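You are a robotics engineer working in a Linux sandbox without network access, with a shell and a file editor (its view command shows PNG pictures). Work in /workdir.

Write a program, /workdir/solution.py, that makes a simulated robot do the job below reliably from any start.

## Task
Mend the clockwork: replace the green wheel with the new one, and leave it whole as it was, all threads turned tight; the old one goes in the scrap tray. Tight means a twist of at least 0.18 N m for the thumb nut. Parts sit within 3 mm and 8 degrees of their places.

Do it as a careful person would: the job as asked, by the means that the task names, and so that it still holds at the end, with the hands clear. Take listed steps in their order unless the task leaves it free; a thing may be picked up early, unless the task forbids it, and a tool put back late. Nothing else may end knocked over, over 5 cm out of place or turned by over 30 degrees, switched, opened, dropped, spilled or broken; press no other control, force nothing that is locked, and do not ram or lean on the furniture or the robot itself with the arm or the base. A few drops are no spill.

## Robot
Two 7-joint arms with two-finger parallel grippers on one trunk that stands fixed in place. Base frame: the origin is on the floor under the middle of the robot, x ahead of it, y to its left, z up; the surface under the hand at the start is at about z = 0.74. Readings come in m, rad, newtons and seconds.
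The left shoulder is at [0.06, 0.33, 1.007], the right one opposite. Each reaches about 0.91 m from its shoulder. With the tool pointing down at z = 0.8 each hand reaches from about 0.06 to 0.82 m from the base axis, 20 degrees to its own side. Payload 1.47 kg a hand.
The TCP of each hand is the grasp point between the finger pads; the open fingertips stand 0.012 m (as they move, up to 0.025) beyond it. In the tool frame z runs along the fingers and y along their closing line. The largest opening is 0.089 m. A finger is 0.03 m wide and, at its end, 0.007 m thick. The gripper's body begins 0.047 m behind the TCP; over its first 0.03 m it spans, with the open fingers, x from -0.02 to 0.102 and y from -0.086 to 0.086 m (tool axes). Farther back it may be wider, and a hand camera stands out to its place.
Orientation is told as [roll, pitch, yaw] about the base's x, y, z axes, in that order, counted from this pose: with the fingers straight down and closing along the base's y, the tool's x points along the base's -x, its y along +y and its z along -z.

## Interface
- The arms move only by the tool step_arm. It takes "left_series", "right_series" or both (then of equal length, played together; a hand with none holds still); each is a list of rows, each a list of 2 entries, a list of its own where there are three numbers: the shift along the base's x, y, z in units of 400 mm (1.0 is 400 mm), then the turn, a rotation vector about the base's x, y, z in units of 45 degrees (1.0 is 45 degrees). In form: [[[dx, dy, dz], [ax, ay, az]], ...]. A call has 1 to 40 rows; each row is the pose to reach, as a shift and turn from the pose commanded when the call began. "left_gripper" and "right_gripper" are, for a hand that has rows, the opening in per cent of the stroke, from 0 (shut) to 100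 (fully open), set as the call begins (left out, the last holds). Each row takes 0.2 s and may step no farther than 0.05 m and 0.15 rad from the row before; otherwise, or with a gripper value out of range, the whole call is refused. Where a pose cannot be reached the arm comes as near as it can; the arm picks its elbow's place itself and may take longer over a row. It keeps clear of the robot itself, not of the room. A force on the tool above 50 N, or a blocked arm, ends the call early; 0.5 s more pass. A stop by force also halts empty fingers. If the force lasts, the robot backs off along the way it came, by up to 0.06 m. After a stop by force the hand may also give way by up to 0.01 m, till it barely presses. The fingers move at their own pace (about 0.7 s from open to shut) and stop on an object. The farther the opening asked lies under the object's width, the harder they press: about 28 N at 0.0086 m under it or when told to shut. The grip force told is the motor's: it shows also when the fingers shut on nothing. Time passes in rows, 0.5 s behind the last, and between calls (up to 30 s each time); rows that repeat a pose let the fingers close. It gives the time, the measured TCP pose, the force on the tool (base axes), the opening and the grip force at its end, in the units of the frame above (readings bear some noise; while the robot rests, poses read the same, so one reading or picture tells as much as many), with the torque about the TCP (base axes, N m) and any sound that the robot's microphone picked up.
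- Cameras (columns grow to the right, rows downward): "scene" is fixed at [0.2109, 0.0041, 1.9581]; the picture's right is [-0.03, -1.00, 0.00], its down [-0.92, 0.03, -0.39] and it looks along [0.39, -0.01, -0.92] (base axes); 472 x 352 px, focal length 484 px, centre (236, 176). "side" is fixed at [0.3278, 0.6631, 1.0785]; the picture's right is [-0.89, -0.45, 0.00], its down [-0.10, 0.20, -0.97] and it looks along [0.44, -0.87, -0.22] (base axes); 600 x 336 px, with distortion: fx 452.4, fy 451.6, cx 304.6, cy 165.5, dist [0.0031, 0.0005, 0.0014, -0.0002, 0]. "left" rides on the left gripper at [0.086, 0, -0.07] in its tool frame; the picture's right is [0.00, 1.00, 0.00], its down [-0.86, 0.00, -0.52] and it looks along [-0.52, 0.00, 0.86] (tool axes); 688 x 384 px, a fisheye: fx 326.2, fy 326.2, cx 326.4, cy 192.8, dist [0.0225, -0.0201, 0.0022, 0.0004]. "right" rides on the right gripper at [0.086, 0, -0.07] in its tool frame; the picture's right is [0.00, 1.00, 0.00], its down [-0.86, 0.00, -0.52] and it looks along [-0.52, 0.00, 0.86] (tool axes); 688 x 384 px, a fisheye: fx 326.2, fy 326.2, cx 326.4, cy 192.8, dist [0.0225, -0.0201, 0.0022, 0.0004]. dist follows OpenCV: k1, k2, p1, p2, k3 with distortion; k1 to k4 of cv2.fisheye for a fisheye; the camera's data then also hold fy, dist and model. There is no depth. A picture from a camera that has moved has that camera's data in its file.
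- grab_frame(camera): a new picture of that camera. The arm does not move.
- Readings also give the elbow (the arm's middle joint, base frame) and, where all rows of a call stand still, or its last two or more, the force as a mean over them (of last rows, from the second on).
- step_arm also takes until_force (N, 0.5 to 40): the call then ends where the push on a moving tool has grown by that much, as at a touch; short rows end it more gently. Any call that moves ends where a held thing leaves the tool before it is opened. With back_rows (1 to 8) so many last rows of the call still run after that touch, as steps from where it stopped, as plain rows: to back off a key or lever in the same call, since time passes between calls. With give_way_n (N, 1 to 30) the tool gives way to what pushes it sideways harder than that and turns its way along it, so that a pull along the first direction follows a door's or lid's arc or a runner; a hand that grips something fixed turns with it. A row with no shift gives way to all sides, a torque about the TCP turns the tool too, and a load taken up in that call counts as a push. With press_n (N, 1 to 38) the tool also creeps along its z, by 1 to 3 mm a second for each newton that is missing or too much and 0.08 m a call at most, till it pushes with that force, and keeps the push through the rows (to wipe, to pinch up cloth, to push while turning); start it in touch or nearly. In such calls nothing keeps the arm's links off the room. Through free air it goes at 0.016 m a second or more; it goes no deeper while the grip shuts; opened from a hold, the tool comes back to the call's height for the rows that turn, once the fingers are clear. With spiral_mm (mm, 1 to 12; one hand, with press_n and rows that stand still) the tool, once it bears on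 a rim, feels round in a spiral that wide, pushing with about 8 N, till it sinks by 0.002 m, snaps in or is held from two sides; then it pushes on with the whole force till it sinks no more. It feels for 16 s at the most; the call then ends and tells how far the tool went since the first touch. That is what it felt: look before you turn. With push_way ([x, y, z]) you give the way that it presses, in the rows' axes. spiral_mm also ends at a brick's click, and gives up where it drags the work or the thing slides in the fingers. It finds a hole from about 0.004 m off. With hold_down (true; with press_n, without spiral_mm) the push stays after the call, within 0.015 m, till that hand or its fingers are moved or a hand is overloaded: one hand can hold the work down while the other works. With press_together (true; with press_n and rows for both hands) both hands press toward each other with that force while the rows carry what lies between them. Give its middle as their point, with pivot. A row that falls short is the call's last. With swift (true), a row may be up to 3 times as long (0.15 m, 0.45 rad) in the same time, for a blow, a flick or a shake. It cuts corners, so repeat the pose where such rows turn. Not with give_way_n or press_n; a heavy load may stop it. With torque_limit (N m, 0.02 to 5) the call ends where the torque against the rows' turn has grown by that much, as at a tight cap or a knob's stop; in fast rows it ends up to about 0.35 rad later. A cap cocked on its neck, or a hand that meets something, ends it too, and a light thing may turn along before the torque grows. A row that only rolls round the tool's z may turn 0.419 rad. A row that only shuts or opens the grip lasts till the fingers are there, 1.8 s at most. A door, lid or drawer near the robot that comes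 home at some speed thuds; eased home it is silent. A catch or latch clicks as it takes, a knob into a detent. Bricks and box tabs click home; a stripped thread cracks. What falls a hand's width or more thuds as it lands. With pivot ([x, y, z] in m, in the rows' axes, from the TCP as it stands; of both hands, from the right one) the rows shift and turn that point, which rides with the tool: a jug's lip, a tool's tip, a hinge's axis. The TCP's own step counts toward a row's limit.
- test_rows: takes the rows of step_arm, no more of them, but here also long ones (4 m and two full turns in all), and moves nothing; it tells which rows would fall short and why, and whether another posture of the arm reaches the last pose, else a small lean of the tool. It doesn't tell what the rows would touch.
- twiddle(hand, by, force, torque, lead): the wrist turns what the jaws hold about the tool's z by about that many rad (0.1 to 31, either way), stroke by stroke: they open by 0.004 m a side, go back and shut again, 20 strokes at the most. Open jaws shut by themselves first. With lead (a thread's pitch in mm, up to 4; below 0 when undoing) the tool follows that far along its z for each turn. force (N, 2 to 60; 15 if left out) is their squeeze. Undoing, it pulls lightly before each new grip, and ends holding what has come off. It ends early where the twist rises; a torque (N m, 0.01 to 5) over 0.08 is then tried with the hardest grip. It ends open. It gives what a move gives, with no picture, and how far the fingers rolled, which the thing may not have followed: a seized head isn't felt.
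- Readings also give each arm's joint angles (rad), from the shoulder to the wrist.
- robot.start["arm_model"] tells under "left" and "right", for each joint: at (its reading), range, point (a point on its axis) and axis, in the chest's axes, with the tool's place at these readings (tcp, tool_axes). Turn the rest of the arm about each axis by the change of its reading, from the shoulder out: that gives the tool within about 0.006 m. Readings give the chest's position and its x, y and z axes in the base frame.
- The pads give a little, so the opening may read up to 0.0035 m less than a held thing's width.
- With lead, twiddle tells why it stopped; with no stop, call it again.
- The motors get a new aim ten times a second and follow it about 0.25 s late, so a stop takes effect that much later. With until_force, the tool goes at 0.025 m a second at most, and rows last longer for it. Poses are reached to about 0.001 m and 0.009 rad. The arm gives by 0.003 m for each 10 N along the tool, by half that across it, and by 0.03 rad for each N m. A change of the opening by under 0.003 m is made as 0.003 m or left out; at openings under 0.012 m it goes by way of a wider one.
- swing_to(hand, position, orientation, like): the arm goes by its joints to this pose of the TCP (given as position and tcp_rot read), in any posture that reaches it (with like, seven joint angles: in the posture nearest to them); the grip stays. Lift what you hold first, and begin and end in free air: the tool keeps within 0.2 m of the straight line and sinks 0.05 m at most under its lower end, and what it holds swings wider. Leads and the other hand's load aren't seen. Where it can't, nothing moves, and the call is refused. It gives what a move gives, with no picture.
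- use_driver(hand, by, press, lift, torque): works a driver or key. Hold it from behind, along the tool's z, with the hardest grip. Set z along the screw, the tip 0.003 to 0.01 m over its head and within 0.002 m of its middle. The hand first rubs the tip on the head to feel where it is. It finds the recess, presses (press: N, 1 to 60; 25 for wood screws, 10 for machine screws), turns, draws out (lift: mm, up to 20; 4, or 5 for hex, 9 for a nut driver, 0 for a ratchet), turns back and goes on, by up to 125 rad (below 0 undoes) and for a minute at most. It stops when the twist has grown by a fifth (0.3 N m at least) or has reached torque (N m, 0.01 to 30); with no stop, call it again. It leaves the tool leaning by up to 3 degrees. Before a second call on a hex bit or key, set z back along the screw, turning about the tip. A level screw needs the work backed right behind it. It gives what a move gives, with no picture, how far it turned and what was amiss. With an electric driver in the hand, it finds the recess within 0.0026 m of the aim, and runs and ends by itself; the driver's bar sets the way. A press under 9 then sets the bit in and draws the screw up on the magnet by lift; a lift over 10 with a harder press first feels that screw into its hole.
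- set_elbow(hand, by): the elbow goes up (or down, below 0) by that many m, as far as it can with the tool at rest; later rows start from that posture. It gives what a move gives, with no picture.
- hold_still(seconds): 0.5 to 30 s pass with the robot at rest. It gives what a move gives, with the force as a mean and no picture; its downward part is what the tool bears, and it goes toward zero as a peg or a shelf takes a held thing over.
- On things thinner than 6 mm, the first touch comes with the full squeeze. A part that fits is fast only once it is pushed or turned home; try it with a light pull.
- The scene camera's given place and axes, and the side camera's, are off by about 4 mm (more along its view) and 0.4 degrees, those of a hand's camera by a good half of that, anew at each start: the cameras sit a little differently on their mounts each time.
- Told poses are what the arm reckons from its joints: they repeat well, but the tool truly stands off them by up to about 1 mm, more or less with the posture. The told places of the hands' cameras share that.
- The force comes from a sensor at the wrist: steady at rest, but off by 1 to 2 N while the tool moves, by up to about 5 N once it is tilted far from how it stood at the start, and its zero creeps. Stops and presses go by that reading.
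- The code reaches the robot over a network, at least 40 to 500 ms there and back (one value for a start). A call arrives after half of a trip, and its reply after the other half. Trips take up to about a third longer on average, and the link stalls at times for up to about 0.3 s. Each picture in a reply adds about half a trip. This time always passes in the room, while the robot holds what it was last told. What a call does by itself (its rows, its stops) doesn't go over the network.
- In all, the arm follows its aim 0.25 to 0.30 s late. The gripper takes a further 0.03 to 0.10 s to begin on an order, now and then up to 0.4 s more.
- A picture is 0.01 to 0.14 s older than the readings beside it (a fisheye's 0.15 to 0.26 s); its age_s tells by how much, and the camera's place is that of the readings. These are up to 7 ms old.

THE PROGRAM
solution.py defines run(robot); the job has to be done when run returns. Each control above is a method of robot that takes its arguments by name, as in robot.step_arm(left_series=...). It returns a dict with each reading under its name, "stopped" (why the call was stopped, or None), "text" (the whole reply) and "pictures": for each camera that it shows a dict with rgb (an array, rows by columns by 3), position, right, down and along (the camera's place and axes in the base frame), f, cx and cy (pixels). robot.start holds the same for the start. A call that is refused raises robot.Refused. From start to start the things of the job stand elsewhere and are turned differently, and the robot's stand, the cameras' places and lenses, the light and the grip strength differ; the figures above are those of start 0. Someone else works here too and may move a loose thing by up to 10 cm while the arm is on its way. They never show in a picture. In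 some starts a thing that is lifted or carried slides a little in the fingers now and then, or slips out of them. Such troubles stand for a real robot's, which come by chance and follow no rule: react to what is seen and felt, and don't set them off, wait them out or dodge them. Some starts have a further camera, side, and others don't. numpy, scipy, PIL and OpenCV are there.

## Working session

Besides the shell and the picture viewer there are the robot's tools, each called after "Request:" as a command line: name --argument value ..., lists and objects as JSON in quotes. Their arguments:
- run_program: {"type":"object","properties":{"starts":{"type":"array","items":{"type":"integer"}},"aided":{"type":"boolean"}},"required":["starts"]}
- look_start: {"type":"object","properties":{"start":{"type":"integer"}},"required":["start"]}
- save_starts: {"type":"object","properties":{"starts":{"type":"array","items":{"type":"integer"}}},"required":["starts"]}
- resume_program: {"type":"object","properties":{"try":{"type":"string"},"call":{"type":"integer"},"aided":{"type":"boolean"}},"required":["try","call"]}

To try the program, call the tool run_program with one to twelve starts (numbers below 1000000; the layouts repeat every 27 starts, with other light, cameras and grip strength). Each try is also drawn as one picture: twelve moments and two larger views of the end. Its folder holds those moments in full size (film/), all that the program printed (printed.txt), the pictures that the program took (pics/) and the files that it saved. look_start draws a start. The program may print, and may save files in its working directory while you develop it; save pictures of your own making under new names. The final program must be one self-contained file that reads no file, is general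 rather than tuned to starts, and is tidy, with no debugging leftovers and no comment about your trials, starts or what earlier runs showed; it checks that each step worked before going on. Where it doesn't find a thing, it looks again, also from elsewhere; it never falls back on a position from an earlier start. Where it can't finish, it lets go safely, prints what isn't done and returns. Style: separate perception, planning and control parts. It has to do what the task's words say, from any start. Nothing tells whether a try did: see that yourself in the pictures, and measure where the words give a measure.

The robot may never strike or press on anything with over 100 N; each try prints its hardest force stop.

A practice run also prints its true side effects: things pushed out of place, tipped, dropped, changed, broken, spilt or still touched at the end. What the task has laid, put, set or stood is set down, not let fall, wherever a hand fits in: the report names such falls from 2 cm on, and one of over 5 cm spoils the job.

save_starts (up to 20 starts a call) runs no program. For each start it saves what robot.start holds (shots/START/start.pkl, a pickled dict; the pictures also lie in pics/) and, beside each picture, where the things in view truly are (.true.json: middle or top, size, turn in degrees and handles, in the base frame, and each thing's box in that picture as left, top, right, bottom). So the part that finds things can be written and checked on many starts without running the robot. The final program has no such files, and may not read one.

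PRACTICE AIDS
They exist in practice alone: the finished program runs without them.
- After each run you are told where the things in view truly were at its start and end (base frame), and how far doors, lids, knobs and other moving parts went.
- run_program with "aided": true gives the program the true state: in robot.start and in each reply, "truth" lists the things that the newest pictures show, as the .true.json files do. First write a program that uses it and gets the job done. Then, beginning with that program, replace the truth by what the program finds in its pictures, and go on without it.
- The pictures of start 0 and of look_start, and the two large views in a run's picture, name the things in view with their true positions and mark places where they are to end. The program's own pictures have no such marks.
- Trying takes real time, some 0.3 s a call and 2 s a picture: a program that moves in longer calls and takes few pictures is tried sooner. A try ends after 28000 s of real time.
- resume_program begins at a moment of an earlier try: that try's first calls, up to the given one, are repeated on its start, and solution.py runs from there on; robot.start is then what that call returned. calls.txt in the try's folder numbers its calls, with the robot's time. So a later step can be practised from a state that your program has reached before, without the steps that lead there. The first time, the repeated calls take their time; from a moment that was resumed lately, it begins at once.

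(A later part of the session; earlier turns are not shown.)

Request:
run_program --starts '[3000,3001,3002,3003,3004,3005,3006,3007,3008,3009,3010,3011]' --aided false

```text
start 3000: the program ran to its end; ended at 805 s after 464 calls; force stops 0; side effects: none; picture: runs/028_start3000/film.png
truly, at the start (base frame, m): spring barrel middle [0.555, -0.007, 0.786], turned -90.0 degrees; new wheel middle [0.433, 0.088, 0.76], turned -150.0 degrees; steel wheel middle [0.555, -0.079, 0.786], turned -90.0 degrees; clock bridge middle [0.555, -0.045, 0.817], turned -90.0 degrees; thumb nut middle [0.555, 0.036, 0.82], turned -90.0 degrees; thumb nut middle [0.555, -0.126, 0.82], turned -90.0 degrees; green wheel middle [0.555, -0.045, 0.786], turned -90.0 degrees; scrap tray inside top [0.61, -0.27, 0.744], turned -90.0 degrees; wheel stand middle [0.548, 0.128, 0.756], turned -96.0 degrees; scrap tray middle [0.61, -0.27, 0.751], turned -90.0 degrees; yellow plug middle [0.419, 0.372, 0.747], turned 180.0 degrees; blue plug middle [0.474, 0.367, 0.747], turned 180.0 degrees; clock frame middle [0.585, -0.045, 0.782], turned -90.0 degrees; green plug middle [0.369, 0.417, 0.747], turned 180.0 degrees
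truly, at the end (base frame, m): spring barrel middle [0.555, -0.007, 0.786], turned -90.0 degrees; new wheel middle [0.555, -0.045, 0.786], turned -157.0 degrees; steel wheel middle [0.555, -0.079, 0.786], turned -97.0 degrees; clock bridge middle [0.555, -0.044, 0.817], turned -90.0 degrees; thumb nut middle [0.555, 0.036, 0.82], turned 62.0 degrees; thumb nut middle [0.555, -0.126, 0.82], turned 96.0 degrees; green wheel middle [0.611, -0.273, 0.764], turned -90.0 degrees; scrap tray inside top [0.61, -0.27, 0.744], turned -90.0 degrees; green plug middle [0.369, 0.417, 0.747], turned 180.0 degrees; yellow plug middle [0.419, 0.372, 0.747], turned 180.0 degrees; blue plug middle [0.474, 0.367, 0.747], turned 180.0 degrees; red plug middle [0.524, 0.427, 0.747], turned 180.0 degrees; scrap tray middle [0.61, -0.27, 0.751], turned -90.0 degrees; wheel stand middle [0.548, 0.128, 0.756], turned -96.0 degrees
The clockwork is mended.

start 3001: the program ran to its end; ended at 1551 s after 761 calls; force stops 0; side effects: none; picture: runs/028_start3001/film.png
truly, at the start (base frame, m): spring barrel middle [0.605, 0.193, 0.786], turned -90.0 degrees; new wheel middle [0.513, 0.321, 0.76], turned 109.0 degrees; steel wheel middle [0.605, 0.121, 0.786], turned -90.0 degrees; clock bridge middle [0.605, 0.155, 0.817], turned -90.0 degrees; thumb nut middle [0.605, 0.236, 0.82], turned -90.0 degrees; thumb nut middle [0.605, 0.074, 0.82], turned -90.0 degrees; green wheel middle [0.605, 0.155, 0.786], turned -90.0 degrees; scrap tray inside top [0.66, -0.07, 0.744], turned -90.0 degrees; wheel stand middle [0.577, 0.411, 0.756], turned -56.0 degrees; scrap tray middle [0.66, -0.07, 0.751], turned -90.0 degrees; clock frame middle [0.635, 0.155, 0.782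], turned -90.0 degrees; yellow plug middle [0.469, 0.572, 0.747], turned -180.0 degrees; blue plug middle [0.524, 0.567, 0.747], turned -180.0 degrees; green plug middle [0.419, 0.617, 0.747], turned -180.0 degrees; red plug middle [0.574, 0.627, 0.747], turned -180.0 degrees; clock leaflet middle [0.858, 0.212, 0.873], turned -85.0 degrees
truly, at the end (base frame, m): spring barrel middle [0.605, 0.193, 0.786], turned -90.0 degrees; new wheel middle [0.605, 0.155, 0.786], turned 120.0 degrees; steel wheel middle [0.605, 0.121, 0.786], turned -95.0 degrees; clock bridge middle [0.605, 0.155, 0.817], turned -90.0 degrees; thumb nut middle [0.605, 0.236, 0.82], turned 43.0 degrees; thumb nut middle [0.605, 0.074, 0.82], turned 55.0 degrees; green wheel middle [0.661, -0.072, 0.764], turned -86.0 degrees; scrap tray inside top [0.66, -0.07, 0.744], turned -90.0 degrees; wheel stand middle [0.577, 0.411, 0.756], turned -56.0 degrees; yellow plug middle [0.469, 0.572, 0.747], turned -180.0 degrees; blue plug middle [0.524, 0.567, 0.747], turned -180.0 degrees; clock frame middle [0.635, 0.155, 0.782], turned -90.0 degrees; red plug middle [0.574, 0.627, 0.747], turned -180.0 degrees
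Could not take off the bridge yet: the bridge slipped.
Could not fit the new wheel yet: the new wheel is not where it was.
Could not fit the left thumb nut yet: the left thumb nut slipped.
The clockwork is mended.

start 3002: the program ran to its end; ended at 879 s after 490 calls; force stops 0; side effects: none; picture: runs/028_start3002/film.png
truly, at the start (base frame, m): spring barrel middle [0.655, 0.093, 0.786], turned -90.0 degrees; new wheel middle [0.609, 0.212, 0.772], turned 90.0 degrees; steel wheel middle [0.655, 0.021, 0.786], turned -90.0 degrees; clock bridge middle [0.655, 0.055, 0.817], turned -90.0 degrees; thumb nut middle [0.655, 0.136, 0.82], turned -90.0 degrees; thumb nut middle [0.655, -0.026, 0.82], turned -90.0 degrees; green wheel middle [0.655, 0.055, 0.786], turned -90.0 degrees; scrap tray inside top [0.71, -0.17, 0.744], turned -90.0 degrees; wheel stand middle [0.638, 0.252, 0.756], turned -69.0 degrees; yellow plug middle [0.519, 0.472, 0.747], turned 180.0 degrees; blue plug middle [0.574, 0.467, 0.747], turned 180.0 degrees; clock frame middle [0.685, 0.055, 0.782], turned -90.0 degrees; green plug middle [0.469, 0.517, 0.747], turned 180.0 degrees; scrap tray middle [0.71, -0.17, 0.751], turned -90.0 degrees; red plug middle [0.624, 0.527, 0.747], turned 180.0 degrees
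truly, at the end (base frame, m): spring barrel middle [0.655, 0.093, 0.786], turned -90.0 degrees; new wheel middle [0.655, 0.055, 0.786], turned 91.0 degrees; steel wheel middle [0.655, 0.021, 0.786], turned -90.0 degrees; clock bridge middle [0.655, 0.055, 0.817], turned -90.0 degrees; thumb nut middle [0.655, 0.136, 0.82], turned 65.0 degrees; thumb nut middle [0.655, -0.026, 0.82], turned 94.0 degrees; green wheel middle [0.709, -0.174, 0.764], turned -90.0 degrees; scrap tray inside top [0.71, -0.17, 0.744], turned -90.0 degrees; green plug middle [0.469, 0.517, 0.747], turned 180.0 degrees; yellow plug middle [0.519, 0.472, 0.747], turned 180.0 degrees; blue plug middle [0.574, 0.467, 0.747], turned 180.0 degrees; wheel stand middle [0.638, 0.252, 0.756], turned -69.0 degrees; red plug middle [0.624, 0.527, 0.747], turned 180.0 degrees
The clockwork is mended.

start 3003: the program ran to its end; ended at 891 s after 452 calls; force stops 0; side effects: none; picture: runs/028_start3003/film.png
truly, at the start (base frame, m): spring barrel middle [0.605, 0.043, 0.786], turned -90.0 degrees; new wheel middle [0.538, 0.217, 0.76], turned 109.0 degrees; steel wheel middle [0.605, -0.029, 0.786], turned -90.0 degrees; clock bridge middle [0.605, 0.005, 0.817], turned -90.0 degrees; thumb nut middle [0.605, 0.086, 0.82], turned -90.0 degrees; thumb nut middle [0.605, -0.076, 0.82], turned -90.0 degrees; green wheel middle [0.605, 0.005, 0.786], turned -90.0 degrees; scrap tray inside top [0.66, -0.22, 0.744], turned -90.0 degrees; scrap tray middle [0.66, -0.22, 0.751], turned -90.0 degrees; wheel stand middle [0.62, 0.229, 0.756], turned -81.0 degrees; yellow plug middle [0.469, 0.422, 0.747], turned 180.0 degrees; clock frame middle [0.635, 0.005, 0.782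], turned -90.0 degrees
truly, at the end (base frame, m): spring barrel middle [0.605, 0.043, 0.786], turned -90.0 degrees; new wheel middle [0.605, 0.004, 0.786], turned 110.0 degrees; steel wheel middle [0.605, -0.029, 0.786], turned -88.0 degrees; clock bridge middle [0.605, 0.004, 0.817], turned -90.0 degrees; thumb nut middle [0.605, 0.086, 0.82], turned 49.0 degrees; thumb nut middle [0.605, -0.076, 0.82], turned 74.0 degrees; green wheel middle [0.661, -0.223, 0.764], turned -90.0 degrees; scrap tray inside top [0.66, -0.22, 0.744], turned -90.0 degrees; green plug middle [0.419, 0.467, 0.747], turned 180.0 degrees; yellow plug middle [0.469, 0.422, 0.747], turned 180.0 degrees; blue plug middle [0.524, 0.417, 0.747], turned 180.0 degrees; red plug middle [0.574, 0.477, 0.747], turned 180.0 degrees; wheel stand middle [0.62, 0.229, 0.756], turned -81.0 degrees; scrap tray middle [0.66, -0.22, 0.751], turned -90.0 degrees
The clockwork is mended.

start 3004: the program ran to its end; ended at 921 s after 527 calls; force stops 0; side effects: none; picture: runs/028_start3004/film.png
truly, at the start (base frame, m): spring barrel middle [0.605, 0.193, 0.786], turned -90.0 degrees; new wheel middle [0.7, 0.308, 0.76], turned -171.0 degrees; steel wheel middle [0.605, 0.121, 0.786], turned -90.0 degrees; clock bridge middle [0.605, 0.155, 0.817], turned -90.0 degrees; thumb nut middle [0.605, 0.236, 0.82], turned -90.0 degrees; thumb nut middle [0.605, 0.074, 0.82], turned -90.0 degrees; green wheel middle [0.605, 0.155, 0.786], turned -90.0 degrees; scrap tray inside top [0.66, -0.07, 0.744], turned -90.0 degrees; scrap tray middle [0.66, -0.07, 0.751], turned -90.0 degrees; clock frame middle [0.635, 0.155, 0.782], turned -90.0 degrees; wheel stand middle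 [0.645, 0.367, 0.756], turned -99.0 degrees; yellow plug middle [0.469, 0.572, 0.747], turned 180.0 degrees; blue plug middle [0.524, 0.567, 0.747], turned 180.0 degrees; green plug middle [0.419, 0.617, 0.747], turned 180.0 degrees
truly, at the end (base frame, m): spring barrel middle [0.605, 0.193, 0.786], turned -90.0 degrees; new wheel middle [0.605, 0.155, 0.786], turned -170.0 degrees; steel wheel middle [0.605, 0.121, 0.786], turned -90.0 degrees; clock bridge middle [0.605, 0.154, 0.817], turned -90.0 degrees; thumb nut middle [0.605, 0.236, 0.82], turned 33.0 degrees; thumb nut middle [0.605, 0.074, 0.82], turned 47.0 degrees; green wheel middle [0.658, -0.072, 0.764], turned -90.0 degrees; scrap tray inside top [0.66, -0.07, 0.744], turned -90.0 degrees; yellow plug middle [0.469, 0.572, 0.747], turned 180.0 degrees; blue plug middle [0.524, 0.567, 0.747], turned 180.0 degrees; wheel stand middle [0.645, 0.367, 0.756], turned -99.0 degrees; clock frame middle [0.635, 0.155, 0.782], turned -90.0 degrees; red plug middle [0.574, 0.627, 0.747], turned 180.0 degrees
The clockwork is mended.

start 3005: the program ran to its end; ended at 1110 s after 612 calls; force stops 0; side effects: none; picture: runs/028_start3005/film.png
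truly, at the start (base frame, m): spring barrel middle [0.705, 0.193, 0.786], turned -90.0 degrees; new wheel middle [0.605, 0.073, 0.76], turned -14.0 degrees; steel wheel middle [0.705, 0.121, 0.786], turned -90.0 degrees; clock bridge middle [0.705, 0.155, 0.817], turned -90.0 degrees; thumb nut middle [0.705, 0.236, 0.82], turned -90.0 degrees; thumb nut middle [0.705, 0.074, 0.82], turned -90.0 degrees; green wheel middle [0.705, 0.155, 0.786], turned -90.0 degrees; scrap tray inside top [0.76, -0.07, 0.744], turned -90.0 degrees
truly, at the end (base frame, m): spring barrel middle [0.705, 0.193, 0.786], turned -90.0 degrees; new wheel middle [0.705, 0.155, 0.786], turned -15.0 degrees; steel wheel middle [0.705, 0.121, 0.786], turned -85.0 degrees; clock bridge middle [0.706, 0.155, 0.817], turned -90.0 degrees; thumb nut middle [0.705, 0.236, 0.82], turned 102.0 degrees; thumb nut middle [0.705, 0.074, 0.82], turned 129.0 degrees; green wheel middle [0.751, -0.077, 0.764], turned -142.0 degrees; scrap tray inside top [0.76, -0.07, 0.744], turned -90.0 degrees; yellow plug middle [0.569, 0.572, 0.747], turned 180.0 degrees; green plug middle [0.519, 0.617, 0.747], turned 180.0 degrees; blue plug middle [0.624, 0.567, 0.747], turned 180.0 degrees
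Could not put the green wheel in the scrap tray yet: the fingers did not close on the green wheel.
The clockwork is mended.

start 3006: the program ran to its end; ended at 1071 s after 479 calls; force stops 0; side effects: none; picture: runs/028_start3006/film.png
truly, at the start (base frame, m): spring barrel middle [0.605, 0.093, 0.786], turned -90.0 degrees; new wheel middle [0.562, 0.222, 0.76], turned -3.0 degrees; steel wheel middle [0.605, 0.021, 0.786], turned -90.0 degrees; clock bridge middle [0.605, 0.055, 0.817], turned -90.0 degrees; thumb nut middle [0.605, 0.136, 0.82], turned -90.0 degrees; thumb nut middle [0.605, -0.026, 0.82], turned -90.0 degrees; green wheel middle [0.605, 0.055, 0.786], turned -90.0 degrees; scrap tray inside top [0.66, -0.17, 0.744], turned -90.0 degrees; scrap tray middle [0.66, -0.17, 0.751], turned -90.0 degrees; wheel stand middle [0.626, 0.316, 0.756], turned -53.0 degrees; clock frame middle [0.635, 0.055, 0.782], turned -90.0 degrees; yellow plug middle [0.469, 0.472, 0.747], turned 180.0 degrees; blue plug middle [0.524, 0.467, 0.747], turned 180.0 degrees; green plug middle [0.419, 0.517, 0.747], turned 180.0 degrees
truly, at the end (base frame, m): spring barrel middle [0.605, 0.093, 0.786], turned -90.0 degrees; new wheel middle [0.605, 0.055, 0.786], turned 7.0 degrees; steel wheel middle [0.605, 0.021, 0.786], turned -86.0 degrees; clock bridge middle [0.605, 0.055, 0.817], turned -90.0 degrees; thumb nut middle [0.605, 0.136, 0.82], turned 34.0 degrees; thumb nut middle [0.605, -0.026, 0.82], turned 65.0 degrees; green wheel middle [0.662, -0.172, 0.764], turned -95.0 degrees; scrap tray inside top [0.66, -0.17, 0.744], turned -90.0 degrees; yellow plug middle [0.469, 0.472, 0.747], turned 180.0 degrees; blue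 plug middle [0.524, 0.467, 0.747], turned 180.0 degrees; wheel stand middle [0.626, 0.316, 0.756], turned -53.0 degrees; red plug middle [0.574, 0.527, 0.747], turned 180.0 degrees; scrap tray middle [0.66, -0.17, 0.751], turned -90.0 degrees
The clockwork is mended.

start 3007: the program ran to its end; ended at 930 s after 507 calls; force stops 0; side effects: none; picture: runs/028_start3007/film.png
truly, at the start (base frame, m): spring barrel middle [0.655, 0.093, 0.786], turned -90.0 degrees; new wheel middle [0.53, 0.266, 0.76], turned -63.0 degrees; steel wheel middle [0.655, 0.021, 0.786], turned -90.0 degrees; clock bridge middle [0.655, 0.055, 0.817], turned -90.0 degrees; thumb nut middle [0.655, 0.136, 0.82], turned -90.0 degrees; thumb nut middle [0.655, -0.026, 0.82], turned -90.0 degrees; green wheel middle [0.655, 0.055, 0.786], turned -90.0 degrees; scrap tray inside top [0.71, -0.17, 0.744], turned -90.0 degrees; scrap tray middle [0.71, -0.17, 0.751], turned -90.0 degrees; wheel stand middle [0.606, 0.262, 0.756], turned -127.0 degrees; clock frame middle [0.685, 0.055, 0.782], turned -90.0 degrees; yellow plug middle [0.519, 0.472, 0.747], turned 180.0 degrees; blue plug middle [0.574, 0.467, 0.747], turned 180.0 degrees; green plug middle [0.469, 0.517, 0.747], turned 180.0 degrees
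truly, at the end (base frame, m): spring barrel middle [0.655, 0.093, 0.786], turned -90.0 degrees; new wheel middle [0.655, 0.055, 0.786], turned -65.0 degrees; steel wheel middle [0.655, 0.021, 0.786], turned -90.0 degrees; clock bridge middle [0.655, 0.055, 0.817], turned -90.0 degrees; thumb nut middle [0.655, 0.136, 0.82], turned 57.0 degrees; thumb nut middle [0.655, -0.026, 0.82], turned 92.0 degrees; green wheel middle [0.71, -0.173, 0.764], turned -90.0 degrees; scrap tray inside top [0.71, -0.17, 0.744], turned -90.0 degrees; green plug middle [0.469, 0.517, 0.747], turned 180.0 degrees; yellow plug middle [0.519, 0.472, 0.747], turned 180.0 degrees; blue plug middle [0.574, 0.467, 0.747], turned 180.0 degrees; wheel stand middle [0.606, 0.262, 0.756], turned -127.0 degrees; red plug middle [0.624, 0.527, 0.747], turned 180.0 degrees
The clockwork is mended.

start 3008: the program ran to its end; ended at 932 s after 485 calls; force stops 0; side effects: none; picture: runs/028_start3008/film.png
truly, at the start (base frame, m): spring barrel middle [0.605, 0.093, 0.786], turned -90.0 degrees; new wheel middle [0.502, 0.131, 0.76], turned 134.0 degrees; steel wheel middle [0.605, 0.021, 0.786], turned -90.0 degrees; clock bridge middle [0.605, 0.055, 0.817], turned -90.0 degrees; thumb nut middle [0.605, 0.136, 0.82], turned -90.0 degrees; thumb nut middle [0.605, -0.026, 0.82], turned -90.0 degrees; green wheel middle [0.605, 0.055, 0.786], turned -90.0 degrees; scrap tray inside top [0.66, -0.17, 0.744], turned -90.0 degrees; wheel stand middle [0.62, 0.265, 0.756], turned -90.0 degrees; blue plug middle [0.524, 0.467, 0.747], turned 180.0 degrees; yellow plug middle [0.469, 0.472, 0.747], turned 180.0 degrees; green plug middle [0.419, 0.517, 0.747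], turned 180.0 degrees; red plug middle [0.574, 0.527, 0.747], turned 180.0 degrees; clock frame middle [0.635, 0.055, 0.782], turned -90.0 degrees; scrap tray middle [0.66, -0.17, 0.751], turned -90.0 degrees
truly, at the end (base frame, m): spring barrel middle [0.605, 0.093, 0.786], turned -90.0 degrees; new wheel middle [0.605, 0.055, 0.786], turned 134.0 degrees; steel wheel middle [0.605, 0.021, 0.786], turned -90.0 degrees; clock bridge middle [0.606, 0.055, 0.817], turned -90.0 degrees; thumb nut middle [0.605, 0.136, 0.82], turned -6.0 degrees; thumb nut middle [0.605, -0.026, 0.82], turned 63.0 degrees; green wheel middle [0.66, -0.171, 0.764], turned -91.0 degrees; scrap tray inside top [0.66, -0.17, 0.744], turned -90.0 degrees; yellow plug middle [0.469, 0.472, 0.747], turned 180.0 degrees; green plug middle [0.419, 0.517, 0.747], turned 180.0 degrees; blue plug middle [0.524, 0.467, 0.747], turned 180.0 degrees; red plug middle [0.574, 0.527, 0.747], turned 180.0 degrees; wheel stand middle [0.62, 0.265, 0.756], turned -90.0 degrees; scrap tray middle [0.66, -0.17, 0.751], turned -90.0 degrees
The clockwork is mended.

start 3009: the program ran to its end; ended at 1107 s after 584 calls; force stops 0; side effects: none; picture: runs/028_start3009/film.png
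truly, at the start (base frame, m): spring barrel middle [0.655, 0.043, 0.786], turned -90.0 degrees; new wheel middle [0.549, 0.175, 0.76], turned 49.0 degrees; steel wheel middle [0.655, -0.029, 0.786], turned -90.0 degrees; clock bridge middle [0.655, 0.005, 0.817], turned -90.0 degrees; thumb nut middle [0.655, 0.086, 0.82], turned -90.0 degrees; thumb nut middle [0.655, -0.076, 0.82], turned -90.0 degrees; green wheel middle [0.655, 0.005, 0.786], turned -90.0 degrees; scrap tray inside top [0.71, -0.22, 0.744], turned -90.0 degrees; scrap tray middle [0.71, -0.22, 0.751], turned -90.0 degrees; clock frame middle [0.685, 0.005, 0.782], turned -90.0 degrees; wheel stand middle [0.649, 0.184, 0.756], turned -82.0 degrees
truly, at the end (base frame, m): spring barrel middle [0.655, 0.043, 0.786], turned -90.0 degrees; new wheel middle [0.655, 0.004, 0.786], turned 50.0 degrees; steel wheel middle [0.655, -0.029, 0.786], turned -121.0 degrees; clock bridge middle [0.655, 0.004, 0.817], turned -90.0 degrees; thumb nut middle [0.655, 0.086, 0.82], turned 75.0 degrees; thumb nut middle [0.655, -0.076, 0.82], turned 87.0 degrees; green wheel middle [0.71, -0.222, 0.764], turned -90.0 degrees; scrap tray inside top [0.71, -0.22, 0.744], turned -90.0 degrees; green plug middle [0.469, 0.467, 0.747], turned 180.0 degrees; yellow plug middle [0.519, 0.422, 0.747], turned 180.0 degrees; blue plug middle [0.574, 0.417, 0.747], turned 180.0 degrees; red plug middle [0.624, 0.477, 0.747], turned 180.0 degrees; wheel stand middle [0.649, 0.184, 0.756], turned -82.0 degrees
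Could not take off the steel wheel yet: the steel wheel slipped.
Could not put the green wheel in the scrap tray yet: the green wheel slipped.
The clockwork is mended.

start 3010: the program ran to its end; ended at 990 s after 482 calls; force stops 0; side effects: none; picture: runs/028_start3010/film.png
truly, at the start (base frame, m): spring barrel middle [0.655, 0.043, 0.786], turned -90.0 degrees; new wheel middle [0.711, 0.235, 0.76], turned 48.0 degrees; steel wheel middle [0.655, -0.029, 0.786], turned -90.0 degrees; clock bridge middle [0.655, 0.005, 0.817], turned -90.0 degrees; thumb nut middle [0.655, 0.086, 0.82], turned -90.0 degrees; thumb nut middle [0.655, -0.076, 0.82], turned -90.0 degrees; green wheel middle [0.655, 0.005, 0.786], turned -90.0 degrees; scrap tray inside top [0.71, -0.22, 0.744], turned -90.0 degrees; wheel stand middle [0.649, 0.213, 0.756], turned -124.0 degrees; scrap tray middle [0.71, -0.22, 0.751], turned -90.0 degrees; clock frame middle [0.685, 0.005, 0.782], turned -90.0 degrees; yellow plug middle [0.519, 0.422, 0.747], turned 180.0 degrees; blue plug middle [0.574, 0.417, 0.747], turned 180.0 degrees; green plug middle [0.469, 0.467, 0.747], turned 180.0 degrees
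truly, at the end (base frame, m): spring barrel middle [0.655, 0.043, 0.786], turned -90.0 degrees; new wheel middle [0.655, 0.005, 0.786], turned 49.0 degrees; steel wheel middle [0.655, -0.029, 0.786], turned -91.0 degrees; clock bridge middle [0.656, 0.005, 0.817], turned -90.0 degrees; thumb nut middle [0.655, 0.086, 0.82], turned 68.0 degrees; thumb nut middle [0.655, -0.076, 0.82], turned 89.0 degrees; green wheel middle [0.711, -0.222, 0.764], turned -95.0 degrees; scrap tray inside top [0.71, -0.22, 0.744], turned -90.0 degrees; green plug middle [0.469, 0.467, 0.747], turned 180.0 degrees; yellow plug middle [0.519, 0.422, 0.747], turned 180.0 degrees; blue plug middle [0.574, 0.417, 0.747], turned 180.0 degrees; red plug middle [0.624, 0.477, 0.747], turned 180.0 degrees; wheel stand middle [0.649, 0.213, 0.756], turned -124.0 degrees
The clockwork is mended.

start 3011: the program ran to its end; ended at 824 s after 495 calls; force stops 0; side effects: none; picture: runs/028_start3011/film.png
truly, at the start (base frame, m): spring barrel middle [0.555, 0.093, 0.786], turned -90.0 degrees; new wheel middle [0.612, 0.31, 0.76], turned 46.0 degrees; steel wheel middle [0.555, 0.021, 0.786], turned -90.0 degrees; clock bridge middle [0.555, 0.055, 0.817], turned -90.0 degrees; thumb nut middle [0.555, 0.136, 0.82], turned -90.0 degrees; thumb nut middle [0.555, -0.026, 0.82], turned -90.0 degrees; green wheel middle [0.555, 0.055, 0.786], turned -90.0 degrees; scrap tray inside top [0.61, -0.17, 0.744], turned -90.0 degrees; scrap tray middle [0.61, -0.17, 0.751], turned -90.0 degrees; wheel stand middle [0.575, 0.246, 0.756], turned -107.0 degrees; clock frame middle [0.585, 0.055, 0.782], turned -90.0 degrees; yellow plug middle [0.419, 0.472, 0.747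], turned 180.0 degrees; blue plug middle [0.474, 0.467, 0.747], turned 180.0 degrees; green plug middle [0.369, 0.517, 0.747], turned 180.0 degrees; red plug middle [0.524, 0.527, 0.747], turned 180.0 degrees
truly, at the end (base frame, m): spring barrel middle [0.554, 0.093, 0.786], turned -90.0 degrees; new wheel middle [0.555, 0.055, 0.786], turned 46.0 degrees; steel wheel middle [0.555, 0.021, 0.786], turned -90.0 degrees; clock bridge middle [0.555, 0.055, 0.817], turned -90.0 degrees; thumb nut middle [0.554, 0.136, 0.82], turned 67.0 degrees; thumb nut middle [0.554, -0.026, 0.82], turned 85.0 degrees; green wheel middle [0.611, -0.171, 0.764], turned -90.0 degrees; scrap tray inside top [0.61, -0.17, 0.744], turned -90.0 degrees; yellow plug middle [0.419, 0.472, 0.747], turned 180.0 degrees; blue plug middle [0.474, 0.467, 0.747], turned 180.0 degrees; red plug middle [0.524, 0.527, 0.747], turned 180.0 degrees; wheel stand middle [0.575, 0.246, 0.756], turned -107.0 degrees; scrap tray middle [0.61, -0.17, 0.751], turned -90.0 degrees
The clockwork is mended.
```

View /workdir/runs/028_start3009/film.png

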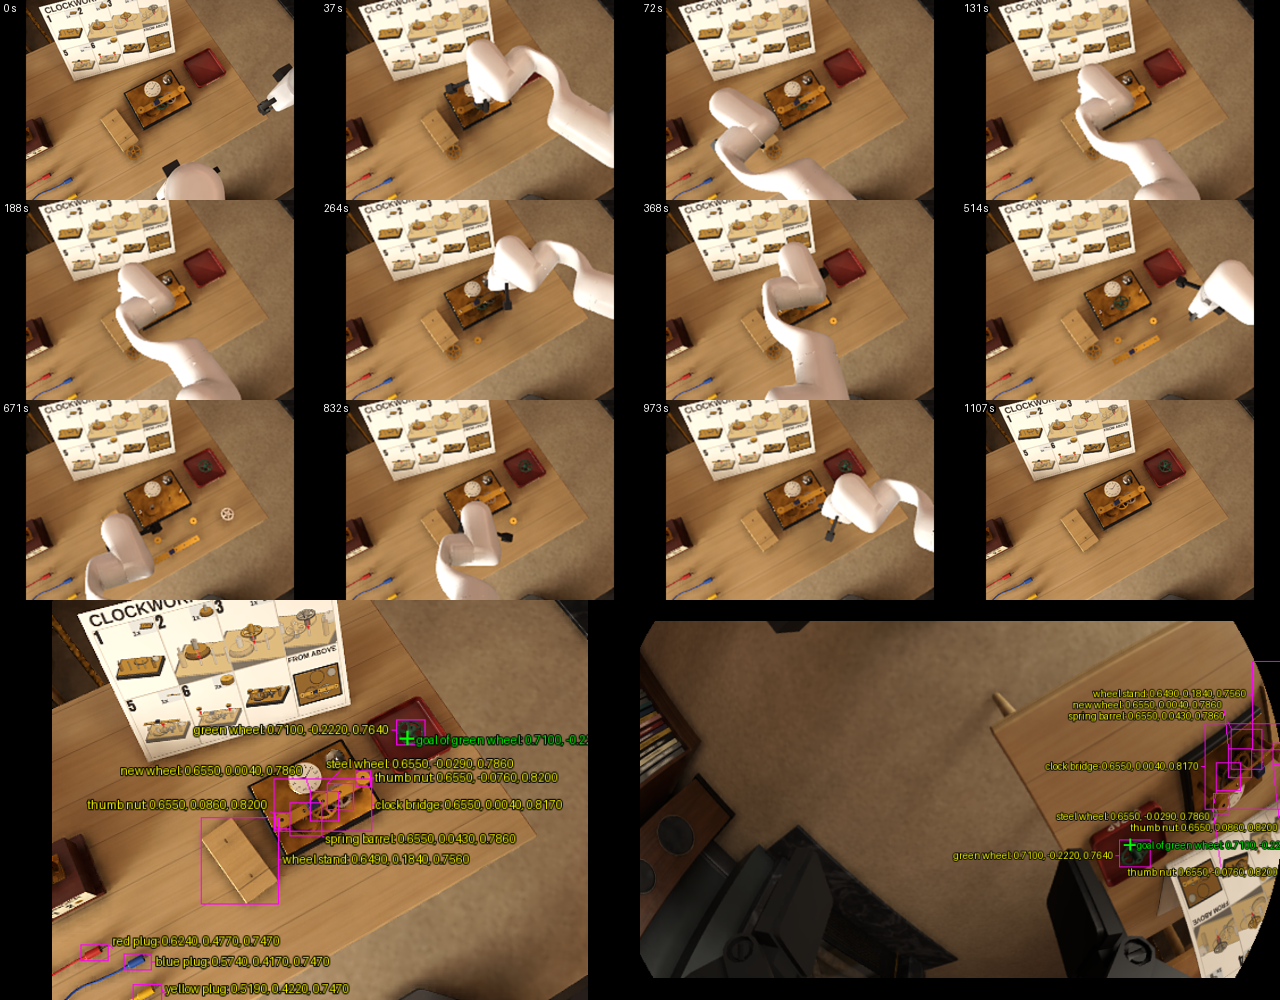

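Request:
run_program --starts '[3012,3013,3014,3015,3016,3017,3018,3019]' --aided false

```text
start 3012: the program ran to its end; ended at 1012 s after 490 calls; force stops 0; side effects: none; picture: runs/029_start3012/film.png
truly, at the start (base frame, m): spring barrel middle [0.655, 0.143, 0.786], turned -90.0 degrees; new wheel middle [0.602, 0.281, 0.76], turned 79.0 degrees; steel wheel middle [0.655, 0.071, 0.786], turned -90.0 degrees; clock bridge middle [0.655, 0.105, 0.817], turned -90.0 degrees; thumb nut middle [0.655, 0.186, 0.82], turned -90.0 degrees; thumb nut middle [0.655, 0.024, 0.82], turned -90.0 degrees; green wheel middle [0.655, 0.105, 0.786], turned -90.0 degrees; scrap tray inside top [0.71, -0.12, 0.744], turned -90.0 degrees
truly, at the end (base frame, m): spring barrel middle [0.655, 0.143, 0.786], turned -90.0 degrees; new wheel middle [0.655, 0.105, 0.786], turned 79.0 degrees; steel wheel middle [0.655, 0.071, 0.786], turned -90.0 degrees; clock bridge middle [0.655, 0.105, 0.817], turned -90.0 degrees; thumb nut middle [0.655, 0.186, 0.82], turned 68.0 degrees; thumb nut middle [0.655, 0.024, 0.82], turned 82.0 degrees; green wheel middle [0.71, -0.122, 0.764], turned -90.0 degrees; scrap tray inside top [0.71, -0.12, 0.744], turned -90.0 degrees; yellow plug middle [0.519, 0.522, 0.747], turned -180.0 degrees; green plug middle [0.469, 0.567, 0.747], turned -180.0 degrees; blue plug middle [0.574, 0.517, 0.747], turned -180.0 degrees; red plug middle [0.624, 0.577, 0.747], turned -180.0 degrees; wheel stand middle [0.696, 0.275, 0.756], turned -88.0 degrees
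Could not take off the right thumb nut yet: the right thumb nut slipped.
The clockwork is mended.

start 3013: the program ran to its end; ended at 862 s after 470 calls; force stops 0; side effects: none; picture: runs/029_start3013/film.png
truly, at the start (base frame, m): spring barrel middle [0.605, 0.093, 0.786], turned -90.0 degrees; new wheel middle [0.681, 0.309, 0.772], turned 64.0 degrees; steel wheel middle [0.605, 0.021, 0.786], turned -90.0 degrees; clock bridge middle [0.605, 0.055, 0.817], turned -90.0 degrees; thumb nut middle [0.605, 0.136, 0.82], turned -90.0 degrees; thumb nut middle [0.605, -0.026, 0.82], turned -90.0 degrees; green wheel middle [0.605, 0.055, 0.786], turned -90.0 degrees; scrap tray inside top [0.66, -0.17, 0.744], turned -90.0 degrees; clock frame middle [0.635, 0.055, 0.782], turned -90.0 degrees; scrap tray middle [0.66, -0.17, 0.751], turned -90.0 degrees; wheel stand middle [0.691, 0.304, 0.756], turned -55.0 degrees; yellow plug middle [0.469, 0.472, 0.747], turned 180.0 degrees; blue plug middle [0.524, 0.467, 0.747], turned 180.0 degrees
truly, at the end (base frame, m): spring barrel middle [0.605, 0.093, 0.786], turned -90.0 degrees; new wheel middle [0.605, 0.055, 0.786], turned 66.0 degrees; steel wheel middle [0.605, 0.021, 0.786], turned -90.0 degrees; clock bridge middle [0.605, 0.055, 0.817], turned -90.0 degrees; thumb nut middle [0.605, 0.136, 0.82], turned 31.0 degrees; thumb nut middle [0.605, -0.026, 0.82], turned 64.0 degrees; green wheel middle [0.662, -0.173, 0.764], turned -90.0 degrees; scrap tray inside top [0.66, -0.17, 0.744], turned -90.0 degrees; yellow plug middle [0.469, 0.472, 0.747], turned 180.0 degrees; green plug middle [0.419, 0.517, 0.747], turned 180.0 degrees; blue plug middle [0.524, 0.467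, 0.747], turned 180.0 degrees; red plug middle [0.574, 0.527, 0.747], turned 180.0 degrees; wheel stand middle [0.691, 0.304, 0.756], turned -55.0 degrees; scrap tray middle [0.66, -0.17, 0.751], turned -90.0 degrees
The clockwork is mended.

start 3014: the program ran to its end; ended at 874 s after 479 calls; force stops 0; side effects: none; picture: runs/029_start3014/film.png
truly, at the start (base frame, m): spring barrel middle [0.655, -0.007, 0.786], turned -90.0 degrees; new wheel middle [0.544, 0.017, 0.76], turned -134.0 degrees; steel wheel middle [0.655, -0.079, 0.786], turned -90.0 degrees; clock bridge middle [0.655, -0.045, 0.817], turned -90.0 degrees; thumb nut middle [0.655, 0.036, 0.82], turned -90.0 degrees; thumb nut middle [0.655, -0.126, 0.82], turned -90.0 degrees; green wheel middle [0.655, -0.045, 0.786], turned -90.0 degrees; scrap tray inside top [0.71, -0.27, 0.744], turned -90.0 degrees; yellow plug middle [0.519, 0.372, 0.747], turned 180.0 degrees; wheel stand middle [0.67, 0.165, 0.756], turned -90.0 degrees; blue plug middle [0.574, 0.367, 0.747], turned 180.0 degrees; green plug middle [0.469, 0.417, 0.747], turned 180.0 degrees; clock frame middle [0.685, -0.045, 0.782], turned -90.0 degrees; scrap tray middle [0.71, -0.27, 0.751], turned -90.0 degrees; red plug middle [0.624, 0.427, 0.747], turned 180.0 degrees
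truly, at the end (base frame, m): spring barrel middle [0.655, -0.007, 0.786], turned -90.0 degrees; new wheel middle [0.655, -0.045, 0.786], turned -135.0 degrees; steel wheel middle [0.655, -0.079, 0.786], turned -90.0 degrees; clock bridge middle [0.655, -0.046, 0.817], turned -90.0 degrees; thumb nut middle [0.655, 0.036, 0.82], turned 55.0 degrees; thumb nut middle [0.654, -0.126, 0.82], turned 85.0 degrees; green wheel middle [0.71, -0.271, 0.764], turned -90.0 degrees; scrap tray inside top [0.71, -0.27, 0.744], turned -90.0 degrees; green plug middle [0.469, 0.417, 0.747], turned 180.0 degrees; yellow plug middle [0.519, 0.372, 0.747], turned 180.0 degrees; blue plug middle [0.574, 0.367, 0.747], turned 180.0 degrees; red plug middle [0.624, 0.427, 0.747], turned 180.0 degrees
The clockwork is mended.

start 3015: the program ran to its end; ended at 1031 s after 603 calls; force stops 0; side effects: none; picture: runs/029_start3015/film.png
truly, at the start (base frame, m): spring barrel middle [0.555, 0.143, 0.786], turned -90.0 degrees; new wheel middle [0.51, 0.413, 0.76], turned 162.0 degrees; steel wheel middle [0.555, 0.071, 0.786], turned -90.0 degrees; clock bridge middle [0.555, 0.105, 0.817], turned -90.0 degrees; thumb nut middle [0.555, 0.186, 0.82], turned -90.0 degrees; thumb nut middle [0.555, 0.024, 0.82], turned -90.0 degrees; green wheel middle [0.555, 0.105, 0.786], turned -90.0 degrees; scrap tray inside top [0.61, -0.12, 0.744], turned -90.0 degrees; wheel stand middle [0.57, 0.315, 0.756], turned -90.0 degrees; blue plug middle [0.474, 0.517, 0.747], turned 180.0 degrees; yellow plug middle [0.419, 0.522, 0.747], turned 180.0 degrees; clock frame middle [0.585, 0.105, 0.782], turned -90.0 degrees; green plug middle [0.369, 0.567, 0.747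], turned 180.0 degrees; red plug middle [0.524, 0.577, 0.747], turned 180.0 degrees; scrap tray middle [0.61, -0.12, 0.751], turned -90.0 degrees
truly, at the end (base frame, m): spring barrel middle [0.555, 0.143, 0.786], turned -90.0 degrees; new wheel middle [0.555, 0.105, 0.786], turned 144.0 degrees; steel wheel middle [0.555, 0.071, 0.786], turned -89.0 degrees; clock bridge middle [0.555, 0.105, 0.817], turned -90.0 degrees; thumb nut middle [0.555, 0.186, 0.82], turned 26.0 degrees; thumb nut middle [0.555, 0.024, 0.82], turned 58.0 degrees; green wheel middle [0.609, -0.124, 0.764], turned -90.0 degrees; scrap tray inside top [0.61, -0.12, 0.744], turned -90.0 degrees; yellow plug middle [0.419, 0.522, 0.747], turned 180.0 degrees; blue plug middle [0.474, 0.517, 0.747], turned 180.0 degrees; green plug middle [0.369, 0.567, 0.747], turned 180.0 degrees; wheel stand middle [0.57, 0.315, 0.756], turned -90.0 degrees; red plug middle [0.524, 0.577, 0.747], turned 180.0 degrees; clock frame middle [0.585, 0.105, 0.782], turned -90.0 degrees; scrap tray middle [0.61, -0.12, 0.751], turned -90.0 degrees
Could not fit the new wheel yet: the fingers did not close on the new wheel.
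Could not fit the bridge yet: the bridge slipped.
The clockwork is mended.

start 3016: the program ran to its end; ended at 1113 s after 502 calls; force stops 0; side effects: none; picture: runs/029_start3016/film.png
truly, at the start (base frame, m): spring barrel middle [0.605, 0.193, 0.786], turned -90.0 degrees; new wheel middle [0.493, 0.239, 0.76], turned 90.0 degrees; steel wheel middle [0.605, 0.121, 0.786], turned -90.0 degrees; clock bridge middle [0.605, 0.155, 0.817], turned -90.0 degrees; thumb nut middle [0.605, 0.236, 0.82], turned -90.0 degrees; thumb nut middle [0.605, 0.074, 0.82], turned -90.0 degrees; green wheel middle [0.605, 0.155, 0.786], turned -90.0 degrees; scrap tray inside top [0.66, -0.07, 0.744], turned -90.0 degrees; clock frame middle [0.635, 0.155, 0.782], turned -90.0 degrees; wheel stand middle [0.62, 0.365, 0.756], turned -90.0 degrees; scrap tray middle [0.66, -0.07, 0.751], turned -90.0 degrees
truly, at the end (base frame, m): spring barrel middle [0.605, 0.193, 0.786], turned -90.0 degrees; new wheel middle [0.605, 0.155, 0.786], turned 90.0 degrees; steel wheel middle [0.605, 0.121, 0.786], turned -91.0 degrees; clock bridge middle [0.606, 0.155, 0.817], turned -90.0 degrees; thumb nut middle [0.605, 0.236, 0.82], turned 4.0 degrees; thumb nut middle [0.605, 0.074, 0.82], turned 32.0 degrees; green wheel middle [0.662, -0.073, 0.764], turned -90.0 degrees; scrap tray inside top [0.66, -0.07, 0.744], turned -90.0 degrees; yellow plug middle [0.469, 0.572, 0.747], turned -180.0 degrees; wheel stand middle [0.62, 0.365, 0.756], turned -90.0 degrees; green plug middle [0.419, 0.617, 0.747], turned -180.0 degrees; blue plug middle [0.524, 0.567, 0.747], turned -180.0 degrees; clock frame middle [0.635, 0.155, 0.782], turned -90.0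 degrees; red plug middle [0.574, 0.627, 0.747], turned -180.0 degrees
Could not take off the left thumb nut yet: the left thumb nut slipped.
The clockwork is mended.

start 3017: the program ran to its end; ended at 890 s after 511 calls; force stops 0; side effects: none; picture: runs/029_start3017/film.png
truly, at the start (base frame, m): spring barrel middle [0.655, 0.093, 0.786], turned -90.0 degrees; new wheel middle [0.635, 0.34, 0.76], turned -127.0 degrees; steel wheel middle [0.655, 0.021, 0.786], turned -90.0 degrees; clock bridge middle [0.655, 0.055, 0.817], turned -90.0 degrees; thumb nut middle [0.655, 0.136, 0.82], turned -90.0 degrees; thumb nut middle [0.655, -0.026, 0.82], turned -90.0 degrees; green wheel middle [0.655, 0.055, 0.786], turned -90.0 degrees; scrap tray inside top [0.71, -0.17, 0.744], turned -90.0 degrees; scrap tray middle [0.71, -0.17, 0.751], turned -90.0 degrees; clock frame middle [0.685, 0.055, 0.782], turned -90.0 degrees; wheel stand middle [0.67, 0.265, 0.756], turned -90.0 degrees; yellow plug middle [0.519, 0.472, 0.747], turned 180.0 degrees; blue plug middle [0.574, 0.467, 0.747], turned 180.0 degrees
truly, at the end (base frame, m): spring barrel middle [0.655, 0.093, 0.786], turned -90.0 degrees; new wheel middle [0.655, 0.055, 0.786], turned -128.0 degrees; steel wheel middle [0.655, 0.021, 0.786], turned -91.0 degrees; clock bridge middle [0.655, 0.056, 0.817], turned -90.0 degrees; thumb nut middle [0.655, 0.136, 0.82], turned 55.0 degrees; thumb nut middle [0.655, -0.026, 0.82], turned 96.0 degrees; green wheel middle [0.712, -0.172, 0.764], turned -90.0 degrees; scrap tray inside top [0.71, -0.17, 0.744], turned -90.0 degrees; green plug middle [0.469, 0.517, 0.747], turned 180.0 degrees; yellow plug middle [0.519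, 0.472, 0.747], turned 180.0 degrees; blue plug middle [0.574, 0.467, 0.747], turned 180.0 degrees; red plug middle [0.624, 0.527, 0.747], turned 180.0 degrees; wheel stand middle [0.67, 0.265, 0.756], turned -90.0 degrees
The clockwork is mended.

start 3018: the program ran to its end; ended at 1272 s after 548 calls; force stops 0; side effects: none; picture: runs/029_start3018/film.png
truly, at the start (base frame, m): spring barrel middle [0.655, -0.007, 0.786], turned -90.0 degrees; new wheel middle [0.604, 0.212, 0.76], turned 78.0 degrees; steel wheel middle [0.655, -0.079, 0.786], turned -90.0 degrees; clock bridge middle [0.655, -0.045, 0.817], turned -90.0 degrees; thumb nut middle [0.655, 0.036, 0.82], turned -90.0 degrees; thumb nut middle [0.655, -0.126, 0.82], turned -90.0 degrees; green wheel middle [0.655, -0.045, 0.786], turned -90.0 degrees; scrap tray inside top [0.71, -0.27, 0.744], turned -90.0 degrees; yellow plug middle [0.519, 0.372, 0.747], turned 180.0 degrees
truly, at the end (base frame, m): spring barrel middle [0.655, -0.007, 0.786], turned -90.0 degrees; new wheel middle [0.655, -0.045, 0.786], turned 43.0 degrees; steel wheel middle [0.655, -0.079, 0.786], turned -90.0 degrees; clock bridge middle [0.655, -0.045, 0.817], turned -90.0 degrees; thumb nut middle [0.655, 0.036, 0.82], turned 96.0 degrees; thumb nut middle [0.655, -0.126, 0.82], turned 82.0 degrees; green wheel middle [0.71, -0.271, 0.764], turned -90.0 degrees; scrap tray inside top [0.71, -0.27, 0.744], turned -90.0 degrees; green plug middle [0.469, 0.417, 0.747], turned 180.0 degrees; yellow plug middle [0.519, 0.372, 0.747], turned 180.0 degrees; blue plug middle [0.574, 0.367, 0.747], turned 180.0 degrees; red plug middle [0.624, 0.427, 0.747], turned 180.0 degrees
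Could not fit the new wheel yet: the fingers did not close on the new wheel.
The clockwork is mended.

start 3019: the program ran to its end; ended at 2935 s after 1085 calls; force stops 0; side effects: none; picture: runs/029_start3019/film.png
truly, at the start (base frame, m): spring barrel middle [0.655, 0.043, 0.786], turned -90.0 degrees; new wheel middle [0.652, 0.215, 0.772], turned -100.0 degrees; steel wheel middle [0.655, -0.029, 0.786], turned -90.0 degrees; clock bridge middle [0.655, 0.005, 0.817], turned -90.0 degrees; thumb nut middle [0.655, 0.086, 0.82], turned -90.0 degrees; thumb nut middle [0.655, -0.076, 0.82], turned -90.0 degrees; green wheel middle [0.655, 0.005, 0.786], turned -90.0 degrees; scrap tray inside top [0.71, -0.22, 0.744], turned -90.0 degrees; yellow plug middle [0.519, 0.422, 0.747], turned 180.0 degrees; blue plug middle [0.574, 0.417, 0.747], turned 180.0 degrees; green plug middle [0.469, 0.467, 0.747], turned 180.0 degrees; scrap tray middle [0.71, -0.22, 0.751], turned -90.0 degrees; wheel stand middle [0.728, 0.232, 0.756], turned -100.0 degrees; clock frame middle [0.685, 0.005, 0.782], turned -90.0 degrees; red plug middle [0.624, 0.477, 0.747], turned 180.0 degrees
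truly, at the end (base frame, m): spring barrel middle [0.655, 0.043, 0.786], turned -90.0 degrees; new wheel middle [0.655, 0.005, 0.786], turned -101.0 degrees; steel wheel middle [0.655, -0.029, 0.786], turned 14.0 degrees; clock bridge middle [0.656, 0.005, 0.817], turned -90.0 degrees; thumb nut middle [0.655, 0.086, 0.82], turned 114.0 degrees; thumb nut middle [0.655, -0.076, 0.82], turned 90.0 degrees; green wheel middle [0.708, -0.224, 0.764], turned -90.0 degrees; scrap tray inside top [0.71, -0.22, 0.744], turned -90.0 degrees; blue plug middle [0.574, 0.417, 0.747], turned 180.0 degrees; red plug middle [0.624, 0.477, 0.747], turned 180.0 degrees
Could not fit the steel wheel yet: the fingers did not close on the steel wheel.
The clockwork is mended.
```

```bash
cd /workdir && md5sum solution.py && ls runs/029_start3019 && head -5 runs/029_start3019/calls.txt | cut -c1-250 && grep -n "swing_to" runs/029_start3019/calls.txt | cut -c1-90 | head -50
```

```text
de20df3b6ab87b2972c7db04bdc2be4b  solution.py
calls.txt
film
film.png
pics
printed.txt
solution.py
1 1.5 s swing_to
2 3.9 s swing_to
3 4.2 s grab_frame
4 9.2 s step_arm
5 9.4 s grab_frame
1:1 1.5 s swing_to
2:2 3.9 s swing_to
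396:396 979.9 s swing_to
398:398 983.0 s swing_to
453:453 1097.9 s swing_to
657:657 1762.1 s swing_to
846:846 2474.8 s swing_to
```

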